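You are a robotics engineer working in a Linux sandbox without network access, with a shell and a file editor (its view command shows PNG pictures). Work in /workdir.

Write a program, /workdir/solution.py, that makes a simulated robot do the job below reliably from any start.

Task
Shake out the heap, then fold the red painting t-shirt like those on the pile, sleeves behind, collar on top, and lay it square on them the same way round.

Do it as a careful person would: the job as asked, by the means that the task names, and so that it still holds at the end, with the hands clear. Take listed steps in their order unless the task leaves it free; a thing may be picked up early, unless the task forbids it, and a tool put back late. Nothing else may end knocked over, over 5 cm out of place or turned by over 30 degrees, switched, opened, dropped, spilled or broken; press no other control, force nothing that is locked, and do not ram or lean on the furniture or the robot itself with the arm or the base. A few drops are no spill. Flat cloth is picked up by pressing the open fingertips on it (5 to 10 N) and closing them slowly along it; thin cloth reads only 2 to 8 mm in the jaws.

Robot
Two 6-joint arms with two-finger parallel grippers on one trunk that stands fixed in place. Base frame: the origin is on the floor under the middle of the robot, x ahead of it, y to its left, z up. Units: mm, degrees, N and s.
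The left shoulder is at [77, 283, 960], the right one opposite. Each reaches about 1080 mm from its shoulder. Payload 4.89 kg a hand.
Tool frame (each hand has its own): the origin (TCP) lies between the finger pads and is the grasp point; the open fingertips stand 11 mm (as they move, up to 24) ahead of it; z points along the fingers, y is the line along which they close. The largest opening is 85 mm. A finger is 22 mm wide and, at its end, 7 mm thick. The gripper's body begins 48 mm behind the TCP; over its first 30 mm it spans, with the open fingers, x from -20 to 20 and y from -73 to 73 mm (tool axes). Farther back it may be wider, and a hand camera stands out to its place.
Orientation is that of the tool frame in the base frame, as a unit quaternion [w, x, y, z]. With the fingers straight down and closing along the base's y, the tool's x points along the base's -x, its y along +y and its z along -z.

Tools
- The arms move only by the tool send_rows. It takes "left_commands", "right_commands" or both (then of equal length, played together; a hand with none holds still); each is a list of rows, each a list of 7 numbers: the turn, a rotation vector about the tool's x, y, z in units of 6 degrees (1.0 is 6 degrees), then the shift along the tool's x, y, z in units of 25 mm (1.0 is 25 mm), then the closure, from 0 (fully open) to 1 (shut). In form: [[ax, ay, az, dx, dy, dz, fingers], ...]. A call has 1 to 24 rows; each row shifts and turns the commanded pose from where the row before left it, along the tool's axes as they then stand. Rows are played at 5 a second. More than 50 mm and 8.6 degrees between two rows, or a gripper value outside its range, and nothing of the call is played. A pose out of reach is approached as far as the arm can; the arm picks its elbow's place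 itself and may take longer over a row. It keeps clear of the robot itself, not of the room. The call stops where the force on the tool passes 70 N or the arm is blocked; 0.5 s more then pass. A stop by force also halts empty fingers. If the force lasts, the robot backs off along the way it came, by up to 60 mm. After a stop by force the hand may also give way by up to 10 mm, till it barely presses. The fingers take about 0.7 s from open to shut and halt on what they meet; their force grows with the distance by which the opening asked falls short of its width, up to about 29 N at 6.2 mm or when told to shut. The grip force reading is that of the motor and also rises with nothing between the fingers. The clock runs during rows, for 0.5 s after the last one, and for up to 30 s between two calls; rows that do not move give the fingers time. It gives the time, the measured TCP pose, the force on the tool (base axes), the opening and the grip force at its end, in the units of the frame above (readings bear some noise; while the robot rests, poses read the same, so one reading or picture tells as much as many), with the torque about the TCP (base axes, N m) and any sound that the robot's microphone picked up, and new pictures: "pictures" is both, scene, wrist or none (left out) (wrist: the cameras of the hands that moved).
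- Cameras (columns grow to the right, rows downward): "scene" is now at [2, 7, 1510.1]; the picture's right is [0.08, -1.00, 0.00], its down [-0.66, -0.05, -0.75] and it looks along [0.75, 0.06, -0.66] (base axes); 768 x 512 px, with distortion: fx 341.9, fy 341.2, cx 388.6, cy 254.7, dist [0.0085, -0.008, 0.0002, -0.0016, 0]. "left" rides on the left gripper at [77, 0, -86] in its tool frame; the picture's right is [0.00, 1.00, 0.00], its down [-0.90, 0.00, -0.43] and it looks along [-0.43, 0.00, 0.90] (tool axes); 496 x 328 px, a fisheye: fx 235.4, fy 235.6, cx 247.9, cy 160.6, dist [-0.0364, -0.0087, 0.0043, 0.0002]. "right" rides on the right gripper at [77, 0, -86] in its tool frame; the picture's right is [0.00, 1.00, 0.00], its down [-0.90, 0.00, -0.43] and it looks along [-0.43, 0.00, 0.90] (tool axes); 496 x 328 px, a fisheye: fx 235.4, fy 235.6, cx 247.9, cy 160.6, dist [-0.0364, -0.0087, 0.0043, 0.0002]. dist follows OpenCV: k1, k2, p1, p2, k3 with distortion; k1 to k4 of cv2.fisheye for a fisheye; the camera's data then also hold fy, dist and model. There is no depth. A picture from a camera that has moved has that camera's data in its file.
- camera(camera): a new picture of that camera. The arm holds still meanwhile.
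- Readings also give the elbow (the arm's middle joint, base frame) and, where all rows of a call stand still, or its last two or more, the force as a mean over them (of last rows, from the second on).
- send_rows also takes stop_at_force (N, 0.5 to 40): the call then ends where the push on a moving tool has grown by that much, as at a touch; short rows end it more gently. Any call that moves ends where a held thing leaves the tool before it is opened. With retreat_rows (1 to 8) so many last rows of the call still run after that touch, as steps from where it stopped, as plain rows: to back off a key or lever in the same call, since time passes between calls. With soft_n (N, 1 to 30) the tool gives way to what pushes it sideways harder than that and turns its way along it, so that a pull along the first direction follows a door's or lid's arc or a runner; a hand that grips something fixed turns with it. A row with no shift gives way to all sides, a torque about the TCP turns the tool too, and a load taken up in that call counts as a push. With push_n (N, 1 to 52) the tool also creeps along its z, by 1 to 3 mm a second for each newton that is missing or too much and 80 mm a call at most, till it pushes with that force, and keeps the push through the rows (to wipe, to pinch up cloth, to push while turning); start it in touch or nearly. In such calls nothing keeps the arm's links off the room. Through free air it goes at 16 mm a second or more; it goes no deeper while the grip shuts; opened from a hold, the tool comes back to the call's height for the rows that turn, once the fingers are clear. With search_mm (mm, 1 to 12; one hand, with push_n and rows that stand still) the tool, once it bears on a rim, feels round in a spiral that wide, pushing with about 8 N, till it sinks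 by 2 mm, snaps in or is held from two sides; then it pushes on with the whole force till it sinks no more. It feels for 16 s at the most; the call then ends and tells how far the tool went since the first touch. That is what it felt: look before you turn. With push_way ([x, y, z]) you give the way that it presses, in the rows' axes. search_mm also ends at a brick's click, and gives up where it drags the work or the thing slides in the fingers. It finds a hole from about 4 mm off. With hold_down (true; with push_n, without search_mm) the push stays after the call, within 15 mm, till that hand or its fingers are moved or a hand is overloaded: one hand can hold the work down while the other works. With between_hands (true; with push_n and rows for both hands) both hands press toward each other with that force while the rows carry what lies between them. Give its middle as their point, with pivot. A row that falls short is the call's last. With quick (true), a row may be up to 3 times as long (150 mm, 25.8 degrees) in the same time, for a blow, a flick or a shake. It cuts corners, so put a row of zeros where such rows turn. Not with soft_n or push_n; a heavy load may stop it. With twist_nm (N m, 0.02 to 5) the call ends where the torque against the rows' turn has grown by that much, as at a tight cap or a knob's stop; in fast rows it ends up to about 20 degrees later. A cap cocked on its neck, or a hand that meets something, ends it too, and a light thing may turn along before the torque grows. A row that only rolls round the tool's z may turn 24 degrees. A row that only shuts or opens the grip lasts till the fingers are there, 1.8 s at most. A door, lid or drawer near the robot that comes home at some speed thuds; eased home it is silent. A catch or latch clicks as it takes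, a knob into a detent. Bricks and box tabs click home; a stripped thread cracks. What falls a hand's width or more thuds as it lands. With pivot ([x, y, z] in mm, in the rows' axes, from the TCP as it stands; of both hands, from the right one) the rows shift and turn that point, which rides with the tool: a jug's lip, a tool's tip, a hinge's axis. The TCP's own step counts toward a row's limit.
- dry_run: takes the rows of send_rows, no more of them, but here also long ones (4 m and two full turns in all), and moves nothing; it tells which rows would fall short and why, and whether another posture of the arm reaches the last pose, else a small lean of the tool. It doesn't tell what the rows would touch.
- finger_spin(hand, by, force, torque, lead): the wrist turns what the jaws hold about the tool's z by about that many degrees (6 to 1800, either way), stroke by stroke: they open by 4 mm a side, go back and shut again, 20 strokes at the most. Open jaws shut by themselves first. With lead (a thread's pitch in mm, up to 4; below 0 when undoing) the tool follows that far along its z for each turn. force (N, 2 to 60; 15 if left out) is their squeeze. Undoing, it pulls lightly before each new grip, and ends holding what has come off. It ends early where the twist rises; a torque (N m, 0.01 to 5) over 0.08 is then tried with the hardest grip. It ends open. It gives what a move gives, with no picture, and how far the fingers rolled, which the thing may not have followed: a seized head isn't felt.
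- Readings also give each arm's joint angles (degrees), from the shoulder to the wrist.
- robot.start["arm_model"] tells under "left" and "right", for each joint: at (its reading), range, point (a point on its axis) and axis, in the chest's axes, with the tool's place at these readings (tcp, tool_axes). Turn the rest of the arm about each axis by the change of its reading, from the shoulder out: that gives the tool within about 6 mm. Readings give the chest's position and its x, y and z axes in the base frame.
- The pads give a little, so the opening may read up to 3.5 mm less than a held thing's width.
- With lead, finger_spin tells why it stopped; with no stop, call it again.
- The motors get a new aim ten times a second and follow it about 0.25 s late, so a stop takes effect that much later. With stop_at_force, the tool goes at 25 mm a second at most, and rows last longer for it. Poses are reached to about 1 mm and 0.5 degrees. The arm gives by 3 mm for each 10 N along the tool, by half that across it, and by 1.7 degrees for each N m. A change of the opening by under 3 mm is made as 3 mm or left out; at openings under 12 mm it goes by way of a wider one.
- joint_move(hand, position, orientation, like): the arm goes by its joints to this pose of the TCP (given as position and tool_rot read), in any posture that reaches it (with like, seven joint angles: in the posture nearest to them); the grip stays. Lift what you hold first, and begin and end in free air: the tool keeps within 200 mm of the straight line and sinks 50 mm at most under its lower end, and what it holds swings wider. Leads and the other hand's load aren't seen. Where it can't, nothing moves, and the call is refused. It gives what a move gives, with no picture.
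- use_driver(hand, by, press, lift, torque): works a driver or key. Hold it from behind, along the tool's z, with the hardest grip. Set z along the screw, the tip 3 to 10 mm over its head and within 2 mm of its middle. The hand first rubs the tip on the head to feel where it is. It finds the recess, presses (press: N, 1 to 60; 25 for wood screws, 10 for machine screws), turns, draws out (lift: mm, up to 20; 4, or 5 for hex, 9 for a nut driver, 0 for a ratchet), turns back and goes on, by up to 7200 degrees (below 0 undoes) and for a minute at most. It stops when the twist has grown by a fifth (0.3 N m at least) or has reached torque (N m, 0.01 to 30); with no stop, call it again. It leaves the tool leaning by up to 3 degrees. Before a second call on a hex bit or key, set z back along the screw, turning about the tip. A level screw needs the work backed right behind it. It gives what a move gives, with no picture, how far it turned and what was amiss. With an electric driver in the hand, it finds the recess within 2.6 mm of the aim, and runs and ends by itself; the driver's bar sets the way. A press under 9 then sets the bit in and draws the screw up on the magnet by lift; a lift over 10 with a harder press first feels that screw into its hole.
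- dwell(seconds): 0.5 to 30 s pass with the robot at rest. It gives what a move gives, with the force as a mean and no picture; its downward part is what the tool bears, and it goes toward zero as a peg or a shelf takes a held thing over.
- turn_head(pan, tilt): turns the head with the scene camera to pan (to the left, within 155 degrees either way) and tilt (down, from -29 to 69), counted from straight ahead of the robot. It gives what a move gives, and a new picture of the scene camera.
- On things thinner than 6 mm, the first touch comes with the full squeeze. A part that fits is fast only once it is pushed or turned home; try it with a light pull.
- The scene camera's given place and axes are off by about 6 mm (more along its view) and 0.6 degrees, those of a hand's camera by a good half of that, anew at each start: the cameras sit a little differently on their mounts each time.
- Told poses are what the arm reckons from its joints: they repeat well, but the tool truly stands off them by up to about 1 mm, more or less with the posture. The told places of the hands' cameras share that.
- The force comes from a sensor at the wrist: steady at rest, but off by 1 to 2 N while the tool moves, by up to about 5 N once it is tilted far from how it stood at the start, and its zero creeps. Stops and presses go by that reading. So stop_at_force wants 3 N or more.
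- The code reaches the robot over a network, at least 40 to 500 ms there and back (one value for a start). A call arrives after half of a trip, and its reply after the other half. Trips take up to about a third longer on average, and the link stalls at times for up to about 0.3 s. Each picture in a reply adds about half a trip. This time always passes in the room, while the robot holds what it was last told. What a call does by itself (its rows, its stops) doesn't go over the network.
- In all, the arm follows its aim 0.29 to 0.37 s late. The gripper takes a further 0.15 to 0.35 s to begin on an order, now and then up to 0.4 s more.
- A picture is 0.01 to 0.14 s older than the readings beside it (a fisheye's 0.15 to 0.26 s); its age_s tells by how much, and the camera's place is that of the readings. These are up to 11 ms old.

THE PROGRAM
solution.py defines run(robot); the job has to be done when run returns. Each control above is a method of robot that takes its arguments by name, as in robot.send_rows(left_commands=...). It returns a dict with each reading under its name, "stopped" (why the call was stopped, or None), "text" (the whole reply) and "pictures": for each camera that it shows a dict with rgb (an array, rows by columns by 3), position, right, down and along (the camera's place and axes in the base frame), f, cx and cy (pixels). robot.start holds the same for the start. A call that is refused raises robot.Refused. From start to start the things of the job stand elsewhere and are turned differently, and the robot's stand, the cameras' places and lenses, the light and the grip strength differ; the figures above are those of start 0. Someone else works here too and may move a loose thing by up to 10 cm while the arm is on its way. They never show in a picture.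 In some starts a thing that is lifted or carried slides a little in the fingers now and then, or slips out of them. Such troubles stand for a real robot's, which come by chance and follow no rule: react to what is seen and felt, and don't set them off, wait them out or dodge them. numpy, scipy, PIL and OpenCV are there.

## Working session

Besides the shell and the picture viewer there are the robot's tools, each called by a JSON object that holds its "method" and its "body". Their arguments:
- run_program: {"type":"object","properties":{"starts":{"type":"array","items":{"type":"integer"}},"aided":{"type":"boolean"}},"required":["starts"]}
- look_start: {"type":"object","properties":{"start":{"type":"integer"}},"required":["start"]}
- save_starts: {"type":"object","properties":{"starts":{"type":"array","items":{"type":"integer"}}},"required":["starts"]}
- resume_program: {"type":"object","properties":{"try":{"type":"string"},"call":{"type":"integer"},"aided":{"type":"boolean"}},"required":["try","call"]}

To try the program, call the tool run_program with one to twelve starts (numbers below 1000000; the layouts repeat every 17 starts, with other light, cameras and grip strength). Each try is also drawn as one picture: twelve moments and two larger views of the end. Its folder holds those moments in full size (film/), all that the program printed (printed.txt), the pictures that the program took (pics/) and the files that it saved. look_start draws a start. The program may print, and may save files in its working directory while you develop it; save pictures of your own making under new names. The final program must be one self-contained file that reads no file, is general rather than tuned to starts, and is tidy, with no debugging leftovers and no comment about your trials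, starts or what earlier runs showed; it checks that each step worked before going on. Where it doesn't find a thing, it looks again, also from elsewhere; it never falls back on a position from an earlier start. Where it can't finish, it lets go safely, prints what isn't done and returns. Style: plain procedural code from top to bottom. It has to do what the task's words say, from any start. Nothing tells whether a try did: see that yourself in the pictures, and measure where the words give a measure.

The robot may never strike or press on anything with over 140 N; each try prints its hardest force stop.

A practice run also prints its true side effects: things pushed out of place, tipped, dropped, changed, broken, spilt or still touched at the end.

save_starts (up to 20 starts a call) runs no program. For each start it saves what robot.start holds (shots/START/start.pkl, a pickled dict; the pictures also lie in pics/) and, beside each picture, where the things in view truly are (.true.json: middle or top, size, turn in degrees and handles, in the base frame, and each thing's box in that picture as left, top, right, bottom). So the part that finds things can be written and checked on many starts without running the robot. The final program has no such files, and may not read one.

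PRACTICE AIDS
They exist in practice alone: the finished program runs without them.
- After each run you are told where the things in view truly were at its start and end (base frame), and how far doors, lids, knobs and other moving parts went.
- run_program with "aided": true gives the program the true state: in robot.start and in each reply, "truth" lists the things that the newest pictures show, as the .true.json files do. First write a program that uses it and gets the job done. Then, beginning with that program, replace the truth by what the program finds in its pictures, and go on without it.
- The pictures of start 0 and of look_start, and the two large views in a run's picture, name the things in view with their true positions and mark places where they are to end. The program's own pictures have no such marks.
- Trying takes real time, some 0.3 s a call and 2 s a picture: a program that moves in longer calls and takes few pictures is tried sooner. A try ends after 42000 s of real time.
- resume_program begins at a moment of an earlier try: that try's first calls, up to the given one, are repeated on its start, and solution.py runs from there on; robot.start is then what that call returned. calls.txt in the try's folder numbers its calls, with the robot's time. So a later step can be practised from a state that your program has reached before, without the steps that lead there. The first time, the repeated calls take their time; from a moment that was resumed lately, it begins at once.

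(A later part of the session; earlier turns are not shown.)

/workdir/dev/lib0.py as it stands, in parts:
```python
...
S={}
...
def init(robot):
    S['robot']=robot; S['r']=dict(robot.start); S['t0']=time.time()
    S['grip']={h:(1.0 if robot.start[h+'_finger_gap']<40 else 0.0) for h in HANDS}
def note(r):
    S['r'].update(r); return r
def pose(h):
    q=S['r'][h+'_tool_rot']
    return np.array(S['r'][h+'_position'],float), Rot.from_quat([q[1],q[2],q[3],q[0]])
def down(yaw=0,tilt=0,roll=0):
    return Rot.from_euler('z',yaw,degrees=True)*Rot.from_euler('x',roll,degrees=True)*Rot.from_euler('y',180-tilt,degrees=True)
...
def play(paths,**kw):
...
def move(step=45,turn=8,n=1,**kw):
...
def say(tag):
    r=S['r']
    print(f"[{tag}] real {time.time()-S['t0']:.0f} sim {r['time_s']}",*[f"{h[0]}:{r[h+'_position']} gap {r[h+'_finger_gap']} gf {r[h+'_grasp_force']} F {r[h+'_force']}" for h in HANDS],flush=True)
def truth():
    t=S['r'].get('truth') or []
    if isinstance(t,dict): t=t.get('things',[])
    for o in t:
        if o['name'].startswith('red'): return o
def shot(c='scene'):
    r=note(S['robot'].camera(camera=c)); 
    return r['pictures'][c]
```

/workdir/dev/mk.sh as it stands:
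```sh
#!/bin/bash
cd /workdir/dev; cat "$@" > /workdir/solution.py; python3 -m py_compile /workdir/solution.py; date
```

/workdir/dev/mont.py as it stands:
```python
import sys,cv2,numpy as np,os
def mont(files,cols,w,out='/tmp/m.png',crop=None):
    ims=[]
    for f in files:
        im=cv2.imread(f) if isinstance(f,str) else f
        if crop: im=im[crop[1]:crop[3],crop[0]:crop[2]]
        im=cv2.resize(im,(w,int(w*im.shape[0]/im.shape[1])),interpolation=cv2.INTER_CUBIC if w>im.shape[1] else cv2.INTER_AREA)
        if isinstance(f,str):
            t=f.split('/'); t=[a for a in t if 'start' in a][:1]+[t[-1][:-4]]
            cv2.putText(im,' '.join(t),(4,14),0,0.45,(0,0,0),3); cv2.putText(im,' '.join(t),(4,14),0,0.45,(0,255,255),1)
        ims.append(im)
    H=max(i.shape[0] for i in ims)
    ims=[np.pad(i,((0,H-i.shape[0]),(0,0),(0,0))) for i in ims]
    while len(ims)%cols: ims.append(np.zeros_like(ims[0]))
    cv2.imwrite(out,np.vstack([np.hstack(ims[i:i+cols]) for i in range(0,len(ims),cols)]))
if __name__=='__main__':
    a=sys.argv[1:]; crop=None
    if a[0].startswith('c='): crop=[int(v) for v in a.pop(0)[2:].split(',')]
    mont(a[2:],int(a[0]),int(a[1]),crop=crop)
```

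View /tmp/m.png

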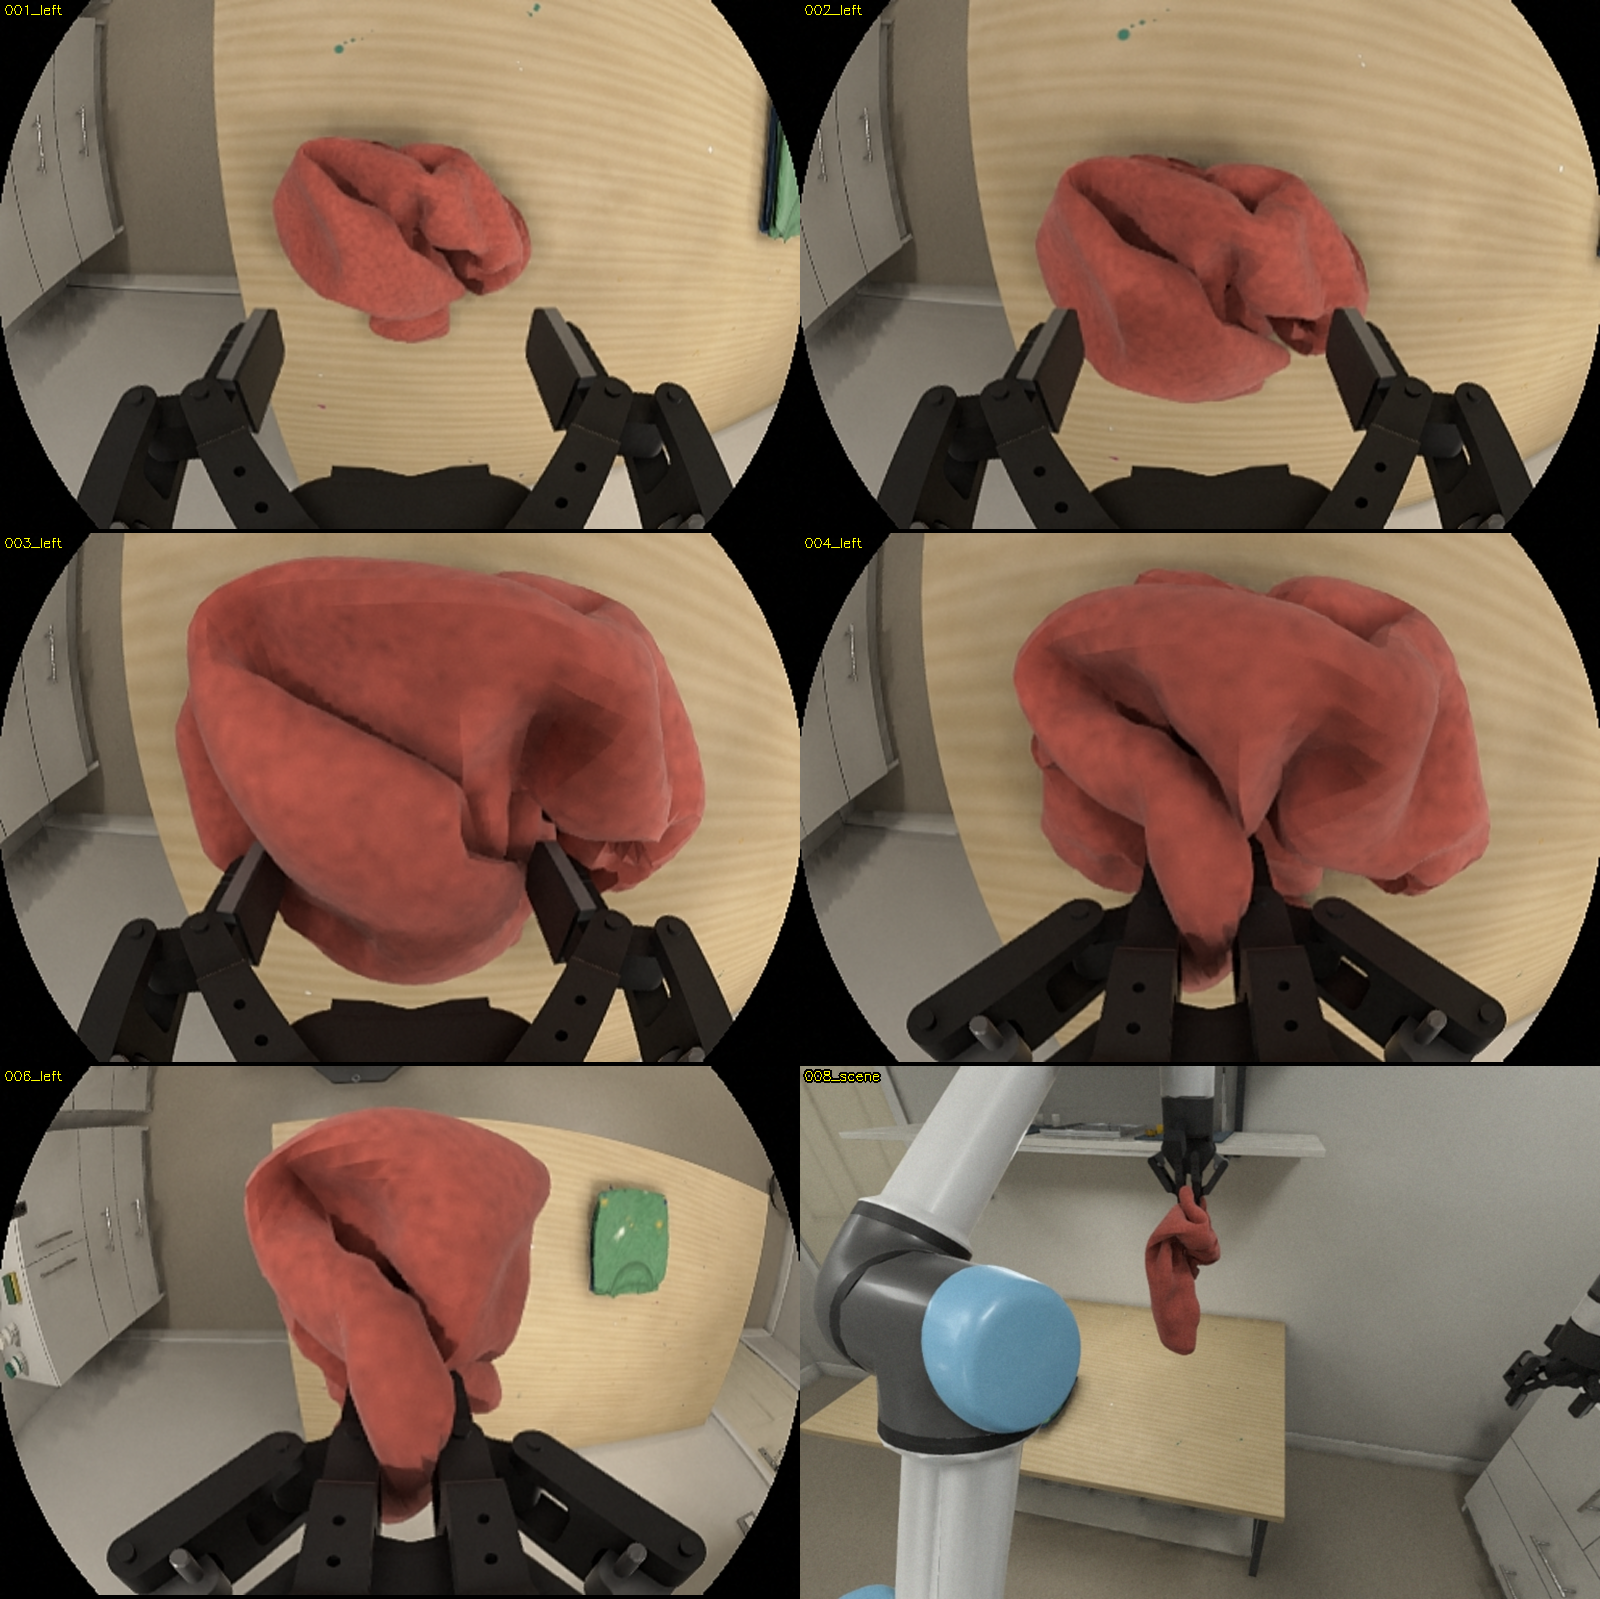

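```bash
cd /workdir/dev && cat > e2.py <<'EOF'
import os
def tip(gap):
    return 11+13/13.9*(np.sqrt(57.15**2-(gap/2-4.9)**2)-43.0)
def run(robot):
    init(robot)
    print(os.getcwd(),time.time(),os.cpu_count())
    key=int(robot.start['left_position'][0])
    V={615:0,527:1,699:2,643:3,509:4,649:5,639:6,537:7}[key]
    o=truth(); print(V,o)
    c=np.array(o['centre']); s=np.array(o['own_corners'][2])
    d=(s-c)[:2]; d/=np.linalg.norm(d); yaw=np.degrees(np.arctan2(d[1],d[0]))
    h='left'; 
    gap=[60,60,85,85,40,60,60,60][V]; g=1-gap/85
    p=s[:2]-d*[15,15,20,20,15,15,15,15][V]
    R=down(yaw,0)
    hi=np.array([480,c[1]+100,1450])
    move(left=([*p,930],R,g),right=([450,-420,1050],),pictures='both'); say('above')
    move(left=([*p,738+tip(gap)+30],R,g),pictures='wrist'); say('near')
    if V in (0,1,2):
        move(left=([*p,738+tip(gap)-2],R,g),step=5,stop_at_force=6); say('touch')
    else:
        move(left=([*p,738+tip(gap)+4],R,g),step=15); say('touch')
    P=pose(h)[0]
    if V==0:
        r=note(robot.send_rows(left_commands=[[0,0,0,0,0,0,1.0]],push_n=7,pictures='wrist')); S['grip'][h]=1.0
    elif V==1:
        r=note(robot.send_rows(left_commands=[[0,0,0,0,0,0,float(x)] for x in np.linspace(g,1,4)[1:]],push_n=7,pictures='wrist')); S['grip'][h]=1.0
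    elif V==5:
        move(left=(None,None,1.0),n=1,pictures='wrist')
    else:
        n={2:8,3:5,4:4,6:8,7:3}[V]
        path=[(P+[0.3*(i%2),0,tip(85*(1-x))-tip(gap)],R,x) for i,x in enumerate(np.linspace(g,1,n+1)[1:],1)]
        play({h:path},pictures='wrist')
    say('shut'); print(S['r']['text'][:300])
    r=move(left=(hi,down(0)),right=([380,-300,1000],down(50,80)),pictures='none'); say('lift')
    note(robot.turn_head(pan=float(np.degrees(np.arctan2(hi[1],hi[0]))),tilt=35)); say('head'); print(truth())
    P,R=pose(h)
    amp=[[0,0,100],[0,0,150],[0,100,0],[100,0,0],[0,0,60],[0,60,60],[0,0,150],[0,150,0]][V]
    path=[]
    for k in range(3):
        path+=[(P-amp,R,1.0)]*(2 if V in(6,7) else 1)+[(P,R,1.0)]*(2 if V in(6,7) else 1)
    play({h:path},quick=True); say('shake')
    shot('scene'); print(truth()); shot('right'); say('end'); print(time.time())
EOF
./mk.sh lib0.py e2.py
```

```text
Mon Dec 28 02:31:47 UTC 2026
```

{"method": "run_program", "body": {"starts": [5,12,4,1,14,16,8,7], "aided": true}}

```text
start 5: the program ran to its end; ended at 18 s after 9 calls; force stops 0; side effects: ts shirt is still touched; picture: runs/004_start5/film.png
truly, at the start (base frame, mm): red painting t-shirt middle [626.0, -24.0, 775.0], its own corners (two of the hem, then the upper outer ends) [[574.0, -63.0, 741.0], [612.0, -4.0, 741.0], [731.0, -8.0, 741.0], [660.0, -55.0, 741.0]], the middle of its top edge [647.0, -41.0, 816.0], 17% lying open
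truly, at the end (base frame, mm): red painting t-shirt middle [535.0, 44.0, 987.0], its own corners (two of the hem, then the upper outer ends) [[562.0, 43.0, 742.0], [528.0, 52.0, 903.0], [570.0, 52.0, 1231.0], [497.0, 38.0, 785.0]], the middle of its top edge [476.0, 95.0, 1054.0], 9% lying open; funnel board middle [885.0, 160.0, 1431.0], turned -90.0 degrees
43.0, 'own_corners': [[574.0, -63.0, 741.0], [612.0, -4.0, 741.0], [731.0, -8.0, 741.0], [660.0, -55.0, 741.0]], 'lies_open': 0.17, 'neck': [647.0, -41.0, 816.0]}
[above] real 11 sim 2.7 l:[716.1, -10.1, 929.0] gap 60.1 gf 0.1 F [0.2, -0.5, -0.4] r:[449.9, -419.6, 1050.5] gap 85.3 gf 0.0 F [0.0, -0.3, -0.2]
[near] real 17 sim 4.3 l:[716.0, -10.1, 788.1] gap 60.1 gf 0.1 F [0.2, -0.4, 0.4] r:[450.6, -419.6, 1050.8] gap 85.3 gf 0.0 F [0.0, -0.6, -0.2]
stopped stopped in row 7 (left hand): the force on the tool changed by as much as was asked; the commanded pose now lies on the row's line, as far along as the tool got
[touch] real 96 sim 6.5 l:[716.9, -10.3, 762.8] gap 60.1 gf 0.9 F [0.1, -0.5, 1.8] r:[450.6, -419.6, 1050.7] gap 85.3 gf 0.1 F [0.1, -0.2, 0.0]
[shut] real 288 sim 9.5 l:[716.7, -9.7, 767.7] gap 5.2 gf 38.8 F [1.1, 0.4, 6.2] r:[450.6, -419.5, 1050.8] gap 85.3 gf 0.1 F [0.0, 0.0, -0.1]
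time_s: 9.5
left_position: [716.7, -9.7, 767.7]
left_tool_rot: [0.003, -0.077, 0.997, -0.002]
left_force: [1.1, 0.4, 6.2]
left_torque: [0.12, 0.06, -0.02]
left_finger_gap: 5.2
left_grasp_force: 38.8
left_joint angles: [23.3, 52.9, 0.0, 69.0, 122.3, 89.9, 32.1]
left_elbow: [369.1, 279.1, 1215.9]
righ
[lift] real 506 sim 13.5 l:[551.3, 50.0, 1246.3] gap 5.2 gf 39.1 F [0.6, -0.4, -0.8] r:[405.3, -345.4, 1019.1] gap 85.3 gf 0.1 F [-0.6, -1.1, 1.1]
[head] real 547 sim 14.8 l:[551.4, 50.0, 1246.1] gap 5.2 gf 39.2 F [0.8, -0.3, -0.7] r:[405.4, -345.4, 1019.0] gap 85.3 gf 0.1 F [-0.6, -1.2, 0.8]
{'name': 'red painting t-shirt', 'centre': [532.0, 48.0, 990.0], 'corners': [[409.0, 62.0, 1013.0], [558.0, -36.0, 867.0], [606.0, -18.0, 831.0], [586.0, 126.0, 805.0]], 'top_z': 1251.0, 'own_corners': [[569.0, 44.0, 742.0], [535.0, 53.0, 906.0], [570.0, 53.0, 1232.0], [471.0, 61.0, 795.0]], 'lies_open': 0.09, 'neck': [437.0, 61.0, 1065.0]}
[shake] real 633 sim 17.5 l:[551.1, 49.6, 1245.3] gap 5.2 gf 38.5 F [0.1, -0.3, -0.3] r:[405.8, -345.1, 1018.4] gap 85.3 gf 0.1 F [-0.8, -0.6, 0.6]
{'name': 'red painting t-shirt', 'centre': [535.0, 44.0, 987.0], 'corners': [[457.0, 106.0, 999.0], [509.0, -19.0, 794.0], [614.0, 6.0, 832.0], [571.0, 128.0, 802.0]], 'top_z': 1250.0, 'own_corners': [[562.0, 43.0, 742.0], [528.0, 52.0, 903.0], [570.0, 52.0, 1231.0], [499.0, 39.0, 785.0]], 'lies_open': 0.09, 'neck': [478.0, 97.0, 1054.0]}
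[end] real 642 sim 17.5 l:[551.1, 49.6, 1245.3] gap 5.2 gf 38.5 F [0.1, -0.3, -0.3] r:[405.8, -345.1, 1018.4] gap 85.3 gf 0.1 F [-0.8, -0.6, 0.6]
1798425882.5199206

start 12: the program ran to its end; ended at 23 s after 9 calls; force stops 0; side effects: ts shirt is still touched; picture: runs/004_start12/film.png
truly, at the start (base frame, mm): red painting t-shirt middle [551.0, 63.0, 775.0], its own corners (two of the hem, then the upper outer ends) [[486.0, 65.0, 741.0], [552.0, 88.0, 741.0], [644.0, 10.0, 741.0], [558.0, 18.0, 741.0]], the middle of its top edge [557.0, 37.0, 816.0], 17% lying open
truly, at the end (base frame, mm): red painting t-shirt middle [510.0, 121.0, 972.0], its own corners (two of the hem, then the upper outer ends) [[526.0, 130.0, 742.0], [514.0, 78.0, 887.0], [545.0, 118.0, 1217.0], [467.0, 113.0, 776.0]], the middle of its top edge [514.0, 70.0, 1042.0], 9% lying open
0, 'own_corners': [[486.0, 65.0, 741.0], [552.0, 88.0, 741.0], [644.0, 10.0, 741.0], [558.0, 18.0, 741.0]], 'lies_open': 0.17, 'neck': [557.0, 37.0, 816.0]}
[above] real 9 sim 2.8 l:[630.9, 18.2, 930.5] gap 60.0 gf 0.0 F [0.3, -0.1, -0.2] r:[449.8, -419.5, 1050.0] gap 85.2 gf 0.1 F [0.2, 0.1, 0.0]
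[near] real 16 sim 5.3 l:[631.6, 17.1, 786.2] gap 60.0 gf 0.1 F [-0.1, -0.2, 0.0] r:[450.0, -419.5, 1049.9] gap 85.2 gf 0.0 F [0.3, 0.2, -0.4]
stopped stopped in row 7 (left hand): the force on the tool changed by as much as was asked; the commanded pose now lies on the row's line, as far along as the tool got
[touch] real 102 sim 7.6 l:[631.5, 17.4, 762.2] gap 60.0 gf 0.6 F [-0.6, 0.1, 2.6] r:[450.0, -419.6, 1049.9] gap 85.2 gf 0.2 F [0.0, 0.5, -0.2]
[shut] real 569 sim 14.9 l:[631.3, 17.7, 767.3] gap 6.4 gf 12.7 F [1.2, 0.2, 6.7] r:[449.9, -419.6, 1050.0] gap 85.2 gf 0.1 F [0.1, 0.4, -0.2]
time_s: 14.9
left_position: [631.3, 17.7, 767.3]
left_tool_rot: [0.001, 0.255, 0.967, 0.004]
left_force: [1.2, 0.2, 6.7]
left_mean force: [1.24, 0.48, 7.37]
left_torque: [0.1, 0.01, -0.01]
left_finger_gap: 6.4
left_grasp_force: 12.7
left_joint angles: [24.3, 43.4, 0.0, 88.0, 131.5, 90.5, -5.2]
left_
[lift] real 709 sim 18.7 l:[528.1, 119.9, 1232.7] gap 6.0 gf 11.9 F [0.0, -0.6, -0.7] r:[405.9, -344.3, 1018.2] gap 85.2 gf 0.0 F [-0.4, -0.4, 0.2]
[head] real 742 sim 20.0 l:[528.1, 119.9, 1232.7] gap 6.0 gf 12.0 F [0.1, -0.4, -0.7] r:[405.9, -344.3, 1018.2] gap 85.2 gf 0.1 F [-0.4, -0.2, 0.0]
{'name': 'red painting t-shirt', 'centre': [507.0, 118.0, 977.0], 'corners': [[421.0, 129.0, 783.0], [517.0, 53.0, 994.0], [609.0, 105.0, 815.0], [502.0, 194.0, 793.0]], 'top_z': 1236.0, 'own_corners': [[524.0, 120.0, 742.0], [519.0, 68.0, 896.0], [545.0, 119.0, 1219.0], [448.0, 96.0, 778.0]], 'lies_open': 0.09, 'neck': [508.0, 66.0, 1044.0]}
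[shake] real 813 sim 22.8 l:[527.9, 119.2, 1231.4] gap 6.0 gf 11.6 F [0.2, -0.1, -0.3] r:[405.6, -344.5, 1018.2] gap 85.2 gf 0.1 F [-0.3, -0.1, 0.3]
{'name': 'red painting t-shirt', 'centre': [510.0, 121.0, 972.0], 'corners': [[435.0, 147.0, 853.0], [485.0, 67.0, 889.0], [583.0, 55.0, 814.0], [542.0, 200.0, 788.0]], 'top_z': 1234.0, 'own_corners': [[526.0, 130.0, 742.0], [513.0, 79.0, 887.0], [545.0, 118.0, 1217.0], [468.0, 116.0, 776.0]], 'lies_open': 0.09, 'neck': [513.0, 70.0, 1042.0]}
[end] real 819 sim 22.8 l:[527.9, 119.2, 1231.4] gap 6.0 gf 11.6 F [0.2, -0.1, -0.3] r:[405.6, -344.5, 1018.2] gap 85.2 gf 0.1 F [-0.3, -0.1, 0.3]
1798426017.4173012

start 4: the program ran to its end; ended at 22 s after 9 calls; force stops 0; side effects: ts shirt is still touched; picture: runs/004_start4/film.png
truly, at the start (base frame, mm): red painting t-shirt middle [557.0, 77.0, 775.0], its own corners (two of the hem, then the upper outer ends) [[492.0, 71.0, 741.0], [555.0, 101.0, 741.0], [655.0, 34.0, 741.0], [568.0, 32.0, 741.0]], the middle of its top edge [566.0, 51.0, 816.0], 17% lying open; folded painting t-shirt middle [414.0, 597.0, 771.0], turned -88.0 degrees; folded painting t-shirt middle [423.0, 603.0, 750.0], turned -90.0 degrees
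truly, at the end (base frame, mm): red painting t-shirt middle [500.0, 140.0, 1004.0], its own corners (two of the hem, then the upper outer ends) [[508.0, 182.0, 755.0], [515.0, 72.0, 934.0], [551.0, 132.0, 1214.0], [454.0, 129.0, 799.0]], the middle of its top edge [476.0, 80.0, 1071.0], 9% lying open; funnel board middle [885.0, 260.0, 1431.0], turned -90.0 degrees
ers': [[492.0, 71.0, 741.0], [555.0, 101.0, 741.0], [655.0, 34.0, 741.0], [568.0, 32.0, 741.0]], 'lies_open': 0.17, 'neck': [566.0, 51.0, 816.0]}
[above] real 12 sim 3.5 l:[635.9, 42.9, 930.0] gap 85.2 gf 0.0 F [0.2, 0.5, 0.2] r:[451.1, -419.3, 1050.5] gap 85.2 gf 0.0 F [0.1, -0.2, -0.1]
[near] real 20 sim 6.6 l:[636.9, 41.5, 779.4] gap 85.2 gf 0.1 F [-0.6, 0.3, 0.8] r:[451.1, -419.3, 1050.5] gap 85.2 gf 0.0 F [0.2, -0.4, -0.1]
stopped stopped in row 7 (left hand): the force on the tool changed by as much as was asked; the commanded pose now lies on the row's line, as far along as the tool got
[touch] real 104 sim 9.2 l:[637.8, 41.6, 754.1] gap 85.6 gf 0.6 F [-0.4, -0.8, 1.7] r:[451.0, -419.3, 1050.5] gap 85.2 gf 0.1 F [0.3, -0.2, -0.3]
[shut] real 380 sim 13.3 l:[637.0, 42.4, 767.9] gap 6.8 gf 24.8 F [0.7, -0.3, 4.0] r:[451.0, -419.3, 1050.5] gap 85.2 gf 0.1 F [0.2, -0.1, -0.1]
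time_s: 13.3
left_position: [637.0, 42.4, 767.9]
left_tool_rot: [0.0, 0.209, 0.978, -0.002]
left_force: [0.7, -0.3, 4.0]
left_torque: [0.12, -0.03, -0.03]
left_finger_gap: 6.8
left_grasp_force: 24.8
left_joint angles: [21.9, 42.4, 0.0, 90.0, 132.5, 89.8, -2.1]
left_elbow: [323.0, 307.1, 1273.9]
righ
[lift] real 626 sim 17.5 l:[530.7, 135.4, 1235.2] gap 6.8 gf 24.5 F [-0.2, -1.0, -0.8] r:[405.4, -345.2, 1018.1] gap 85.2 gf 0.1 F [-0.1, -0.8, -0.1]
[head] real 686 sim 19.0 l:[530.8, 135.4, 1235.2] gap 6.8 gf 24.0 F [-0.3, -0.9, -1.0] r:[405.6, -345.0, 1018.0] gap 85.2 gf 0.1 F [0.2, -0.8, -0.3]
{'name': 'red painting t-shirt', 'centre': [501.0, 135.0, 1007.0], 'corners': [[443.0, 168.0, 831.0], [466.0, 78.0, 904.0], [591.0, 140.0, 902.0], [582.0, 193.0, 869.0]], 'top_z': 1241.0, 'own_corners': [[512.0, 157.0, 763.0], [539.0, 86.0, 933.0], [552.0, 132.0, 1214.0], [461.0, 97.0, 808.0]], 'lies_open': 0.09, 'neck': [504.0, 86.0, 1078.0]}
[shake] real 769 sim 21.5 l:[530.8, 136.2, 1235.3] gap 6.8 gf 24.7 F [0.0, 0.3, -1.1] r:[405.7, -345.4, 1018.3] gap 85.2 gf 0.1 F [-0.1, -0.5, -0.1]
{'name': 'red painting t-shirt', 'centre': [502.0, 137.0, 1004.0], 'corners': [[442.0, 145.0, 825.0], [496.0, 58.0, 1018.0], [595.0, 135.0, 895.0], [484.0, 205.0, 796.0]], 'top_z': 1241.0, 'own_corners': [[513.0, 178.0, 754.0], [513.0, 71.0, 934.0], [551.0, 132.0, 1214.0], [462.0, 124.0, 799.0]], 'lies_open': 0.08, 'neck': [481.0, 78.0, 1072.0]}
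[end] real 794 sim 21.5 l:[530.8, 136.2, 1235.3] gap 6.8 gf 24.7 F [0.0, 0.3, -1.1] r:[405.7, -345.4, 1018.3] gap 85.2 gf 0.1 F [-0.1, -0.5, -0.1]
1798425991.555605

start 1: the program ran to its end; ended at 18 s after 9 calls; force stops 0; side effects: ts shirt is still touched; picture: runs/004_start1/film.png
truly, at the start (base frame, mm): red painting t-shirt middle [604.0, 101.0, 775.0], its own corners (two of the hem, then the upper outer ends) [[541.0, 87.0, 741.0], [599.0, 124.0, 741.0], [707.0, 72.0, 741.0], [622.0, 58.0, 741.0]], the middle of its top edge [616.0, 76.0, 816.0], 17% lying open
truly, at the end (base frame, mm): red painting t-shirt middle [525.0, 157.0, 979.0], its own corners (two of the hem, then the upper outer ends) [[548.0, 184.0, 742.0], [541.0, 131.0, 904.0], [578.0, 159.0, 1189.0], [514.0, 116.0, 768.0]], the middle of its top edge [574.0, 127.0, 1042.0], 8% lying open
nting t-shirt', 'centre': [604.0, 101.0, 775.0], 'corners': [[513.0, 74.0, 799.0], [586.0, 5.0, 771.0], [727.0, 90.0, 743.0], [653.0, 209.0, 743.0]], 'top_z': 843.0, 'own_corners': [[541.0, 87.0, 741.0], [599.0, 124.0, 741.0], [707.0, 72.0, 741.0], [622.0, 58.0, 741.0]], 'lies_open': 0.17, 'neck': [616.0, 76.0, 816.0]}
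[above] real 8 sim 2.2 l:[688.1, 77.1, 930.4] gap 85.2 gf 0.1 F [0.2, 0.4, -0.2] r:[449.4, -420.4, 1050.1] gap 85.2 gf 0.1 F [0.3, -0.3, -0.2]
[near] real 14 sim 4.4 l:[687.4, 77.8, 779.5] gap 85.2 gf 0.0 F [-0.6, -0.3, 0.3] r:[449.9, -420.0, 1050.1] gap 85.2 gf 0.1 F [0.0, 0.4, 0.5]
[touch] real 43 sim 5.9 l:[688.1, 77.9, 753.6] gap 85.2 gf 0.0 F [-0.3, 0.4, 3.6] r:[449.9, -420.0, 1050.0] gap 85.2 gf 0.0 F [-0.2, 0.3, 0.6]
[shut] real 268 sim 9.9 l:[688.5, 77.6, 766.9] gap 7.2 gf 19.5 F [-0.2, 0.4, 3.3] r:[450.2, -420.0, 1050.2] gap 85.2 gf 0.0 F [-0.2, 0.2, 0.6]
time_s: 9.9
left_position: [688.5, 77.6, 766.9]
left_tool_rot: [0.001, 0.135, 0.991, 0.003]
left_force: [-0.2, 0.4, 3.3]
left_torque: [0.08, -0.1, 0.04]
left_finger_gap: 7.2
left_grasp_force: 19.5
left_joint angles: [17.9, 45.2, 0.0, 84.6, 129.9, 90.3, 2.4]
left_elbow: [345.0, 320.9, 1260.2]
right_p
[lift] real 482 sim 13.3 l:[553.8, 160.7, 1207.8] gap 6.8 gf 18.7 F [-0.2, 0.1, -1.2] r:[406.5, -345.1, 1018.4] gap 85.2 gf 0.0 F [-0.7, -0.8, 0.1]
[head] real 558 sim 14.8 l:[554.2, 160.7, 1207.6] gap 6.8 gf 19.6 F [-0.1, 0.0, -1.0] r:[406.4, -345.3, 1018.3] gap 85.2 gf 0.0 F [-0.7, -1.0, 0.4]
{'name': 'red painting t-shirt', 'centre': [529.0, 155.0, 982.0], 'corners': [[472.0, 212.0, 807.0], [480.0, 97.0, 780.0], [610.0, 135.0, 847.0], [615.0, 192.0, 825.0]], 'top_z': 1218.0, 'own_corners': [[540.0, 193.0, 742.0], [564.0, 139.0, 909.0], [578.0, 158.0, 1189.0], [523.0, 106.0, 774.0]], 'lies_open': 0.09, 'neck': [577.0, 136.0, 1043.0]}
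[shake] real 645 sim 17.0 l:[551.6, 160.3, 1209.0] gap 6.8 gf 19.4 F [-0.8, 0.5, -1.0] r:[405.9, -345.2, 1019.1] gap 85.2 gf 0.1 F [-0.7, -1.8, 0.7]
{'name': 'red painting t-shirt', 'centre': [536.0, 158.0, 980.0], 'corners': [[501.0, 115.0, 772.0], [587.0, 114.0, 934.0], [620.0, 195.0, 815.0], [498.0, 221.0, 791.0]], 'top_z': 1219.0, 'own_corners': [[550.0, 179.0, 742.0], [561.0, 135.0, 907.0], [577.0, 159.0, 1190.0], [545.0, 121.0, 769.0]], 'lies_open': 0.07, 'neck': [585.0, 135.0, 1047.0]}
[end] real 676 sim 17.0 l:[551.6, 160.3, 1209.0] gap 6.8 gf 19.4 F [-0.8, 0.5, -1.0] r:[405.9, -345.2, 1019.1] gap 85.2 gf 0.1 F [-0.7, -1.8, 0.7]
1798425873.352983

start 14: the program ran to its end; ended at 19 s after 9 calls; force stops 0; side effects: ts shirt is still touched; picture: runs/004_start14/film.png
truly, at the start (base frame, mm): red painting t-shirt middle [534.0, -17.0, 775.0], its own corners (two of the hem, then the upper outer ends) [[478.0, -50.0, 741.0], [521.0, 4.0, 741.0], [640.0, -12.0, 741.0], [563.0, -52.0, 741.0]], the middle of its top edge [552.0, -37.0, 816.0], 17% lying open; folded painting t-shirt middle [421.0, 513.0, 771.0], turned -85.0 degrees; folded painting t-shirt middle [433.0, 521.0, 750.0], turned -87.0 degrees
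truly, at the end (base frame, mm): red painting t-shirt middle [500.0, 48.0, 955.0], its own corners (two of the hem, then the upper outer ends) [[441.0, 73.0, 742.0], [558.0, -17.0, 859.0], [541.0, 54.0, 1215.0], [446.0, 28.0, 763.0]], the middle of its top edge [440.0, 96.0, 1034.0], 9% lying open
ame': 'red painting t-shirt', 'centre': [534.0, -17.0, 775.0], 'corners': [[455.0, -71.0, 799.0], [546.0, -114.0, 771.0], [653.0, 11.0, 743.0], [546.0, 101.0, 743.0]], 'top_z': 843.0, 'own_corners': [[478.0, -50.0, 741.0], [521.0, 4.0, 741.0], [640.0, -12.0, 741.0], [563.0, -52.0, 741.0]], 'lies_open': 0.17, 'neck': [552.0, -37.0, 816.0]}
[above] real 9 sim 3.0 l:[624.5, -11.9, 930.9] gap 39.6 gf 0.1 F [0.1, 0.2, 0.0] r:[449.9, -419.1, 1050.4] gap 85.1 gf 0.0 F [-0.2, 0.4, -0.1]
[near] real 19 sim 6.0 l:[625.1, -13.6, 789.8] gap 39.6 gf 0.0 F [0.0, 0.5, 0.2] r:[449.8, -419.1, 1050.4] gap 85.1 gf 0.1 F [-0.2, 0.5, 0.0]
[touch] real 53 sim 7.3 l:[625.5, -13.2, 766.3] gap 40.0 gf 0.8 F [-0.3, 0.3, 6.3] r:[449.8, -419.2, 1050.4] gap 85.1 gf 0.0 F [-0.2, 0.2, -0.1]
[shut] real 263 sim 11.0 l:[625.8, -12.6, 768.5] gap 6.0 gf 19.4 F [0.7, 0.3, 4.5] r:[449.8, -419.2, 1050.4] gap 85.1 gf 0.0 F [-0.1, 0.4, -0.1]
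time_s: 11.0
left_position: [625.8, -12.6, 768.5]
left_tool_rot: [-0.002, -0.026, 1.0, -0.003]
left_force: [0.7, 0.3, 4.5]
left_torque: [0.03, 0.02, 0.01]
left_finger_gap: 6.0
left_grasp_force: 19.4
left_joint angles: [26.4, 44.7, 0.0, 85.3, 130.0, 89.6, 29.4]
left_elbow: [324.0, 281.1, 1261.8]
righ
[lift] real 468 sim 15.0 l:[524.8, 53.5, 1235.2] gap 5.5 gf 20.1 F [0.4, 0.0, -0.9] r:[405.6, -345.7, 1018.6] gap 85.1 gf 0.0 F [-2.4, 0.6, 2.7]
[head] real 538 sim 16.4 l:[524.8, 53.5, 1235.2] gap 5.5 gf 19.2 F [0.3, 0.1, -1.0] r:[405.6, -345.7, 1018.6] gap 85.1 gf 0.1 F [-2.3, 0.6, 2.6]
{'name': 'red painting t-shirt', 'centre': [497.0, 47.0, 956.0], 'corners': [[427.0, 25.0, 789.0], [551.0, -31.0, 859.0], [583.0, 89.0, 817.0], [413.0, 102.0, 984.0]], 'top_z': 1231.0, 'own_corners': [[438.0, 52.0, 742.0], [554.0, -20.0, 859.0], [541.0, 54.0, 1215.0], [434.0, 27.0, 766.0]], 'lies_open': 0.1, 'neck': [439.0, 97.0, 1036.0]}
[shake] real 602 sim 18.6 l:[525.1, 53.5, 1235.5] gap 5.5 gf 19.3 F [0.2, -0.1, -0.5] r:[405.7, -345.7, 1018.6] gap 85.1 gf 0.1 F [-2.3, 0.8, 2.4]
{'name': 'red painting t-shirt', 'centre': [500.0, 47.0, 956.0], 'corners': [[416.0, 100.0, 982.0], [443.0, 20.0, 776.0], [559.0, -30.0, 861.0], [575.0, 113.0, 789.0]], 'top_z': 1231.0, 'own_corners': [[441.0, 73.0, 742.0], [560.0, -19.0, 860.0], [541.0, 54.0, 1215.0], [447.0, 27.0, 763.0]], 'lies_open': 0.1, 'neck': [441.0, 95.0, 1034.0]}
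[end] real 620 sim 18.6 l:[525.1, 53.5, 1235.5] gap 5.5 gf 19.3 F [0.2, -0.1, -0.5] r:[405.7, -345.7, 1018.6] gap 85.1 gf 0.1 F [-2.3, 0.8, 2.4]
1798425816.787621

start 16: the program ran to its end; ended at 19 s after 9 calls; force stops 0; side effects: ts shirt is still touched; picture: runs/004_start16/film.png
truly, at the start (base frame, mm): red painting t-shirt middle [534.0, 96.0, 775.0], its own corners (two of the hem, then the upper outer ends) [[469.0, 87.0, 741.0], [530.0, 120.0, 741.0], [634.0, 61.0, 741.0], [548.0, 53.0, 741.0]], the middle of its top edge [544.0, 71.0, 816.0], 17% lying open
truly, at the end (base frame, mm): red painting t-shirt middle [506.0, 155.0, 973.0], its own corners (two of the hem, then the upper outer ends) [[550.0, 166.0, 742.0], [523.0, 111.0, 888.0], [546.0, 157.0, 1214.0], [465.0, 127.0, 778.0]], the middle of its top edge [518.0, 107.0, 1047.0], 9% lying open
d painting t-shirt', 'centre': [534.0, 96.0, 775.0], 'corners': [[441.0, 76.0, 799.0], [509.0, 2.0, 771.0], [657.0, 84.0, 745.0], [590.0, 201.0, 743.0]], 'top_z': 843.0, 'own_corners': [[469.0, 87.0, 741.0], [530.0, 120.0, 741.0], [634.0, 61.0, 741.0], [548.0, 53.0, 741.0]], 'lies_open': 0.17, 'neck': [544.0, 71.0, 816.0]}
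[above] real 8 sim 2.5 l:[619.9, 65.4, 929.8] gap 59.7 gf 0.1 F [0.0, 0.3, 0.7] r:[449.8, -420.0, 1049.8] gap 85.1 gf 0.1 F [0.1, 0.1, 0.3]
[near] real 16 sim 4.8 l:[619.5, 65.4, 786.8] gap 59.7 gf 0.0 F [1.1, 0.0, 1.3] r:[449.9, -420.0, 1049.8] gap 85.1 gf 0.1 F [0.2, -0.1, 0.5]
[touch] real 48 sim 6.4 l:[620.5, 66.4, 763.6] gap 60.0 gf 1.0 F [-1.6, 0.3, 5.0] r:[449.8, -420.0, 1049.8] gap 85.1 gf 0.1 F [0.2, -0.1, 0.1]
[shut] real 270 sim 10.2 l:[621.4, 65.0, 768.1] gap 5.1 gf 28.8 F [-1.0, -1.1, 15.9] r:[449.5, -420.0, 1049.9] gap 85.1 gf 0.0 F [0.6, 0.0, 0.2]
time_s: 10.2
left_position: [621.4, 65.0, 768.1]
left_tool_rot: [0.003, 0.165, 0.986, 0.001]
left_force: [-1.0, -1.1, 15.9]
left_mean force: [-0.27, -0.4, 13.8]
left_torque: [0.14, -0.01, -0.02]
left_finger_gap: 5.1
left_grasp_force: 28.8
left_joint angles: [20.7, 39.8, 0.0, 95.1, 135.3, 90.2, 1.7]

[lift] real 471 sim 13.6 l:[526.9, 158.1, 1230.2] gap 5.1 gf 28.6 F [0.8, 0.5, -0.6] r:[407.1, -345.4, 1019.0] gap 85.1 gf 0.2 F [-0.3, -0.6, -1.3]
[head] real 544 sim 15.1 l:[526.9, 158.0, 1230.7] gap 5.1 gf 29.1 F [0.6, 0.3, -0.8] r:[406.3, -344.5, 1019.0] gap 85.1 gf 0.0 F [-0.5, -0.6, -1.5]
{'name': 'red painting t-shirt', 'centre': [505.0, 155.0, 977.0], 'corners': [[418.0, 161.0, 785.0], [532.0, 85.0, 896.0], [608.0, 147.0, 809.0], [498.0, 216.0, 800.0]], 'top_z': 1236.0, 'own_corners': [[520.0, 169.0, 742.0], [533.0, 96.0, 895.0], [546.0, 157.0, 1215.0], [459.0, 144.0, 783.0]], 'lies_open': 0.09, 'neck': [509.0, 107.0, 1049.0]}
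[shake] real 621 sim 17.4 l:[526.4, 157.5, 1230.4] gap 5.1 gf 28.7 F [0.5, -0.1, -0.4] r:[406.3, -344.7, 1019.1] gap 85.1 gf 0.0 F [0.3, -0.1, -1.3]
{'name': 'red painting t-shirt', 'centre': [505.0, 168.0, 973.0], 'corners': [[465.0, 134.0, 872.0], [566.0, 122.0, 823.0], [573.0, 223.0, 785.0], [435.0, 222.0, 793.0]], 'top_z': 1236.0, 'own_corners': [[551.0, 169.0, 742.0], [511.0, 126.0, 886.0], [546.0, 157.0, 1214.0], [461.0, 163.0, 777.0]], 'lies_open': 0.09, 'neck': [507.0, 111.0, 1044.0]}
[end] real 649 sim 17.4 l:[526.4, 157.5, 1230.4] gap 5.1 gf 28.7 F [0.5, -0.1, -0.4] r:[406.3, -344.7, 1019.1] gap 85.1 gf 0.0 F [0.3, -0.1, -1.3]
1798425846.42056

start 8: the program ran to its end; ended at 24 s after 9 calls; force stops 0; side effects: ts shirt is still touched; picture: runs/004_start8/film.png
truly, at the start (base frame, mm): red painting t-shirt middle [625.0, 115.0, 775.0], its own corners (two of the hem, then the upper outer ends) [[580.0, 69.0, 741.0], [608.0, 132.0, 741.0], [727.0, 147.0, 741.0], [663.0, 89.0, 741.0]], the middle of its top edge [649.0, 101.0, 816.0], 17% lying open
truly, at the end (base frame, mm): red painting t-shirt middle [542.0, 179.0, 935.0], its own corners (two of the hem, then the upper outer ends) [[487.0, 156.0, 742.0], [618.0, 142.0, 836.0], [580.0, 191.0, 1192.0], [529.0, 133.0, 749.0]], the middle of its top edge [585.0, 140.0, 1017.0], 10% lying open; funnel board middle [835.0, 310.0, 1431.0], turned -90.0 degrees
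'red painting t-shirt', 'centre': [625.0, 115.0, 775.0], 'corners': [[563.0, 43.0, 799.0], [662.0, 25.0, 771.0], [733.0, 173.0, 743.0], [607.0, 232.0, 743.0]], 'top_z': 843.0, 'own_corners': [[580.0, 69.0, 741.0], [608.0, 132.0, 741.0], [727.0, 147.0, 741.0], [663.0, 89.0, 741.0]], 'lies_open': 0.17, 'neck': [649.0, 101.0, 816.0]}
[above] real 12 sim 3.3 l:[713.6, 143.1, 930.2] gap 60.1 gf 0.1 F [-0.2, 0.0, 0.3] r:[450.0, -419.9, 1050.2] gap 85.0 gf 0.2 F [0.1, 0.1, 0.2]
[near] real 21 sim 6.2 l:[712.4, 141.5, 787.1] gap 60.1 gf 0.1 F [0.1, 0.4, 0.4] r:[450.0, -419.9, 1050.3] gap 85.0 gf 0.0 F [0.7, 0.1, 0.1]
[touch] real 58 sim 7.5 l:[712.4, 142.3, 763.0] gap 60.5 gf 1.2 F [-0.8, 0.0, 5.7] r:[450.0, -420.0, 1050.3] gap 85.0 gf 0.1 F [0.6, 0.0, 0.2]
[shut] real 524 sim 15.8 l:[712.5, 143.1, 768.6] gap 7.4 gf 4.4 F [0.2, 1.5, 4.9] r:[449.9, -420.0, 1050.3] gap 85.0 gf 0.1 F [1.0, 0.0, 0.4]
time_s: 15.8
left_position: [712.5, 143.1, 768.6]
left_tool_rot: [-0.001, -0.153, 0.988, -0.001]
left_force: [0.2, 1.5, 4.9]
left_torque: [0.01, 0.06, -0.02]
left_finger_gap: 7.4
left_grasp_force: 4.4
left_joint angles: [12.0, 44.3, 0.0, 85.9, 130.3, 89.9, 29.6]
left_elbow: [349.0, 351.0, 1264.0]
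ri
[lift] real 635 sim 18.9 l:[562.3, 188.7, 1207.4] gap 7.0 gf 3.2 F [0.2, 0.6, -0.4] r:[406.7, -344.8, 1019.1] gap 85.0 gf 0.0 F [0.5, 0.8, -1.2]
[head] real 670 sim 20.2 l:[562.5, 188.6, 1207.5] gap 7.0 gf 2.9 F [0.2, 0.5, -0.4] r:[406.7, -344.7, 1019.0] gap 85.0 gf 0.1 F [0.2, 0.7, -1.3]
{'name': 'red painting t-shirt', 'centre': [541.0, 178.0, 935.0], 'corners': [[473.0, 161.0, 765.0], [508.0, 107.0, 778.0], [621.0, 226.0, 790.0], [578.0, 252.0, 769.0]], 'top_z': 1209.0, 'own_corners': [[491.0, 150.0, 742.0], [597.0, 179.0, 831.0], [580.0, 191.0, 1192.0], [536.0, 123.0, 750.0]], 'lies_open': 0.09, 'neck': [588.0, 160.0, 1015.0]}
[shake] real 758 sim 23.6 l:[562.5, 188.0, 1207.9] gap 7.0 gf 3.5 F [0.4, 0.2, -0.4] r:[406.7, -344.7, 1019.0] gap 85.0 gf 0.1 F [1.2, 1.2, -0.8]
{'name': 'red painting t-shirt', 'centre': [542.0, 178.0, 936.0], 'corners': [[473.0, 183.0, 795.0], [492.0, 117.0, 751.0], [628.0, 147.0, 837.0], [586.0, 253.0, 795.0]], 'top_z': 1210.0, 'own_corners': [[487.0, 156.0, 742.0], [622.0, 156.0, 835.0], [580.0, 191.0, 1192.0], [526.0, 132.0, 750.0]], 'lies_open': 0.09, 'neck': [585.0, 144.0, 1016.0]}
[end] real 769 sim 23.6 l:[562.5, 188.0, 1207.9] gap 7.0 gf 3.5 F [0.4, 0.2, -0.4] r:[406.7, -344.7, 1019.0] gap 85.0 gf 0.1 F [1.2, 1.2, -0.8]
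1798426006.4066627

start 7: the program ran to its end; ended at 22 s after 9 calls; force stops 0; side effects: ts shirt is still touched; picture: runs/004_start7/film.png
truly, at the start (base frame, mm): red painting t-shirt middle [781.0, 39.0, 775.0], its own corners (two of the hem, then the upper outer ends) [[732.0, -2.0, 741.0], [766.0, 58.0, 741.0], [885.0, 61.0, 741.0], [816.0, 10.0, 741.0]], the middle of its top edge [803.0, 23.0, 816.0], 17% lying open; folded painting t-shirt middle [559.0, 624.0, 771.0], turned -91.0 degrees; folded painting t-shirt middle [568.0, 626.0, 750.0], turned -94.0 degrees
truly, at the end (base frame, mm): red painting t-shirt middle [592.0, 95.0, 961.0], its own corners (two of the hem, then the upper outer ends) [[635.0, 107.0, 743.0], [607.0, 45.0, 886.0], [628.0, 115.0, 1204.0], [562.0, 87.0, 754.0]], the middle of its top edge [569.0, 168.0, 1021.0], 9% lying open
red painting t-shirt', 'centre': [781.0, 39.0, 775.0], 'corners': [[716.0, -37.0, 799.0], [809.0, -54.0, 771.0], [893.0, 94.0, 745.0], [774.0, 158.0, 743.0]], 'top_z': 843.0, 'own_corners': [[732.0, -2.0, 741.0], [766.0, 58.0, 741.0], [885.0, 61.0, 741.0], [816.0, 10.0, 741.0]], 'lies_open': 0.17, 'neck': [803.0, 23.0, 816.0]}
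[above] real 12 sim 3.5 l:[870.1, 58.1, 929.9] gap 59.2 gf 0.0 F [0.5, 0.1, 0.1] r:[450.2, -420.0, 1050.1] gap 85.1 gf 0.2 F [-0.1, 0.5, -0.2]
[near] real 17 sim 5.4 l:[870.0, 58.2, 787.3] gap 59.2 gf 0.0 F [0.8, 0.2, 0.3] r:[450.2, -420.1, 1050.1] gap 85.1 gf 0.0 F [0.0, 0.5, -0.3]
[touch] real 48 sim 6.7 l:[870.9, 58.2, 762.8] gap 59.6 gf 1.3 F [-0.2, -0.5, 4.7] r:[450.2, -420.1, 1050.1] gap 85.1 gf 0.1 F [-0.2, 0.5, -0.4]
[shut] real 423 sim 12.9 l:[871.3, 58.8, 768.4] gap 7.8 gf 4.6 F [0.8, 1.1, 4.3] r:[450.1, -420.0, 1050.1] gap 85.1 gf 0.0 F [0.2, 0.6, -0.4]
time_s: 12.9
left_position: [871.3, 58.8, 768.4]
left_tool_rot: [-0.001, -0.104, 0.995, 0.0]
left_force: [0.8, 1.1, 4.3]
left_torque: [0.07, 0.11, 0.01]
left_finger_gap: 7.8
left_grasp_force: 4.6
left_joint angles: [15.3, 69.6, 0.0, 34.8, 104.3, 89.9, 27.3]
left_elbow: [442.0, 307.8, 1107.9]
right_p
[lift] real 584 sim 16.2 l:[610.0, 113.8, 1219.6] gap 5.2 gf 32.8 F [0.5, -0.2, -0.8] r:[406.5, -345.2, 1018.5] gap 85.1 gf 0.0 F [0.8, 0.7, -1.3]
[head] real 627 sim 17.5 l:[610.1, 113.4, 1219.5] gap 5.2 gf 32.4 F [0.5, -0.2, -0.7] r:[406.4, -345.3, 1018.5] gap 85.1 gf 0.0 F [0.8, 0.4, -1.7]
{'name': 'red painting t-shirt', 'centre': [589.0, 110.0, 964.0], 'corners': [[526.0, 77.0, 863.0], [633.0, 27.0, 818.0], [652.0, 176.0, 790.0], [523.0, 143.0, 771.0]], 'top_z': 1222.0, 'own_corners': [[609.0, 111.0, 743.0], [588.0, 82.0, 882.0], [628.0, 115.0, 1204.0], [541.0, 98.0, 765.0]], 'lies_open': 0.09, 'neck': [568.0, 57.0, 1034.0]}
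[shake] real 734 sim 21.1 l:[609.5, 112.8, 1219.2] gap 5.2 gf 32.6 F [0.2, -0.2, -0.7] r:[406.7, -345.1, 1018.2] gap 85.1 gf 0.0 F [1.1, 0.4, -2.3]
{'name': 'red painting t-shirt', 'centre': [588.0, 151.0, 964.0], 'corners': [[532.0, 241.0, 996.0], [560.0, 98.0, 1028.0], [661.0, 123.0, 845.0], [621.0, 235.0, 776.0]], 'top_z': 1222.0, 'own_corners': [[609.0, 143.0, 743.0], [580.0, 109.0, 878.0], [628.0, 115.0, 1204.0], [556.0, 215.0, 767.0]], 'lies_open': 0.1, 'neck': [539.0, 204.0, 1041.0]}
[end] real 749 sim 21.1 l:[609.5, 112.8, 1219.2] gap 5.2 gf 32.6 F [0.2, -0.2, -0.7] r:[406.7, -345.1, 1018.2] gap 85.1 gf 0.0 F [1.1, 0.4, -2.3]
1798425946.9792137
```

```bash
cd /workdir/runs; head -1 004_start5/printed.txt; ls 004_start5/pics | grep png | tr '\n' ' '; python3 /workdir/dev/mont.py 3 660 $(for s in 5 12 4; do ls 004_start$s/pics/*scene.png | tail -2;  ls 004_start$s/pics/*right.png | tail -1; done)
```

```text
/workdir/runs/004_start5 1798425240.9950256 2
000_left.png 000_right.png 000_scene.png 001_left.png 001_right.png 001_scene.png 002_left.png 004_left.png 007_scene.png 009_scene.png 010_right.png 
```

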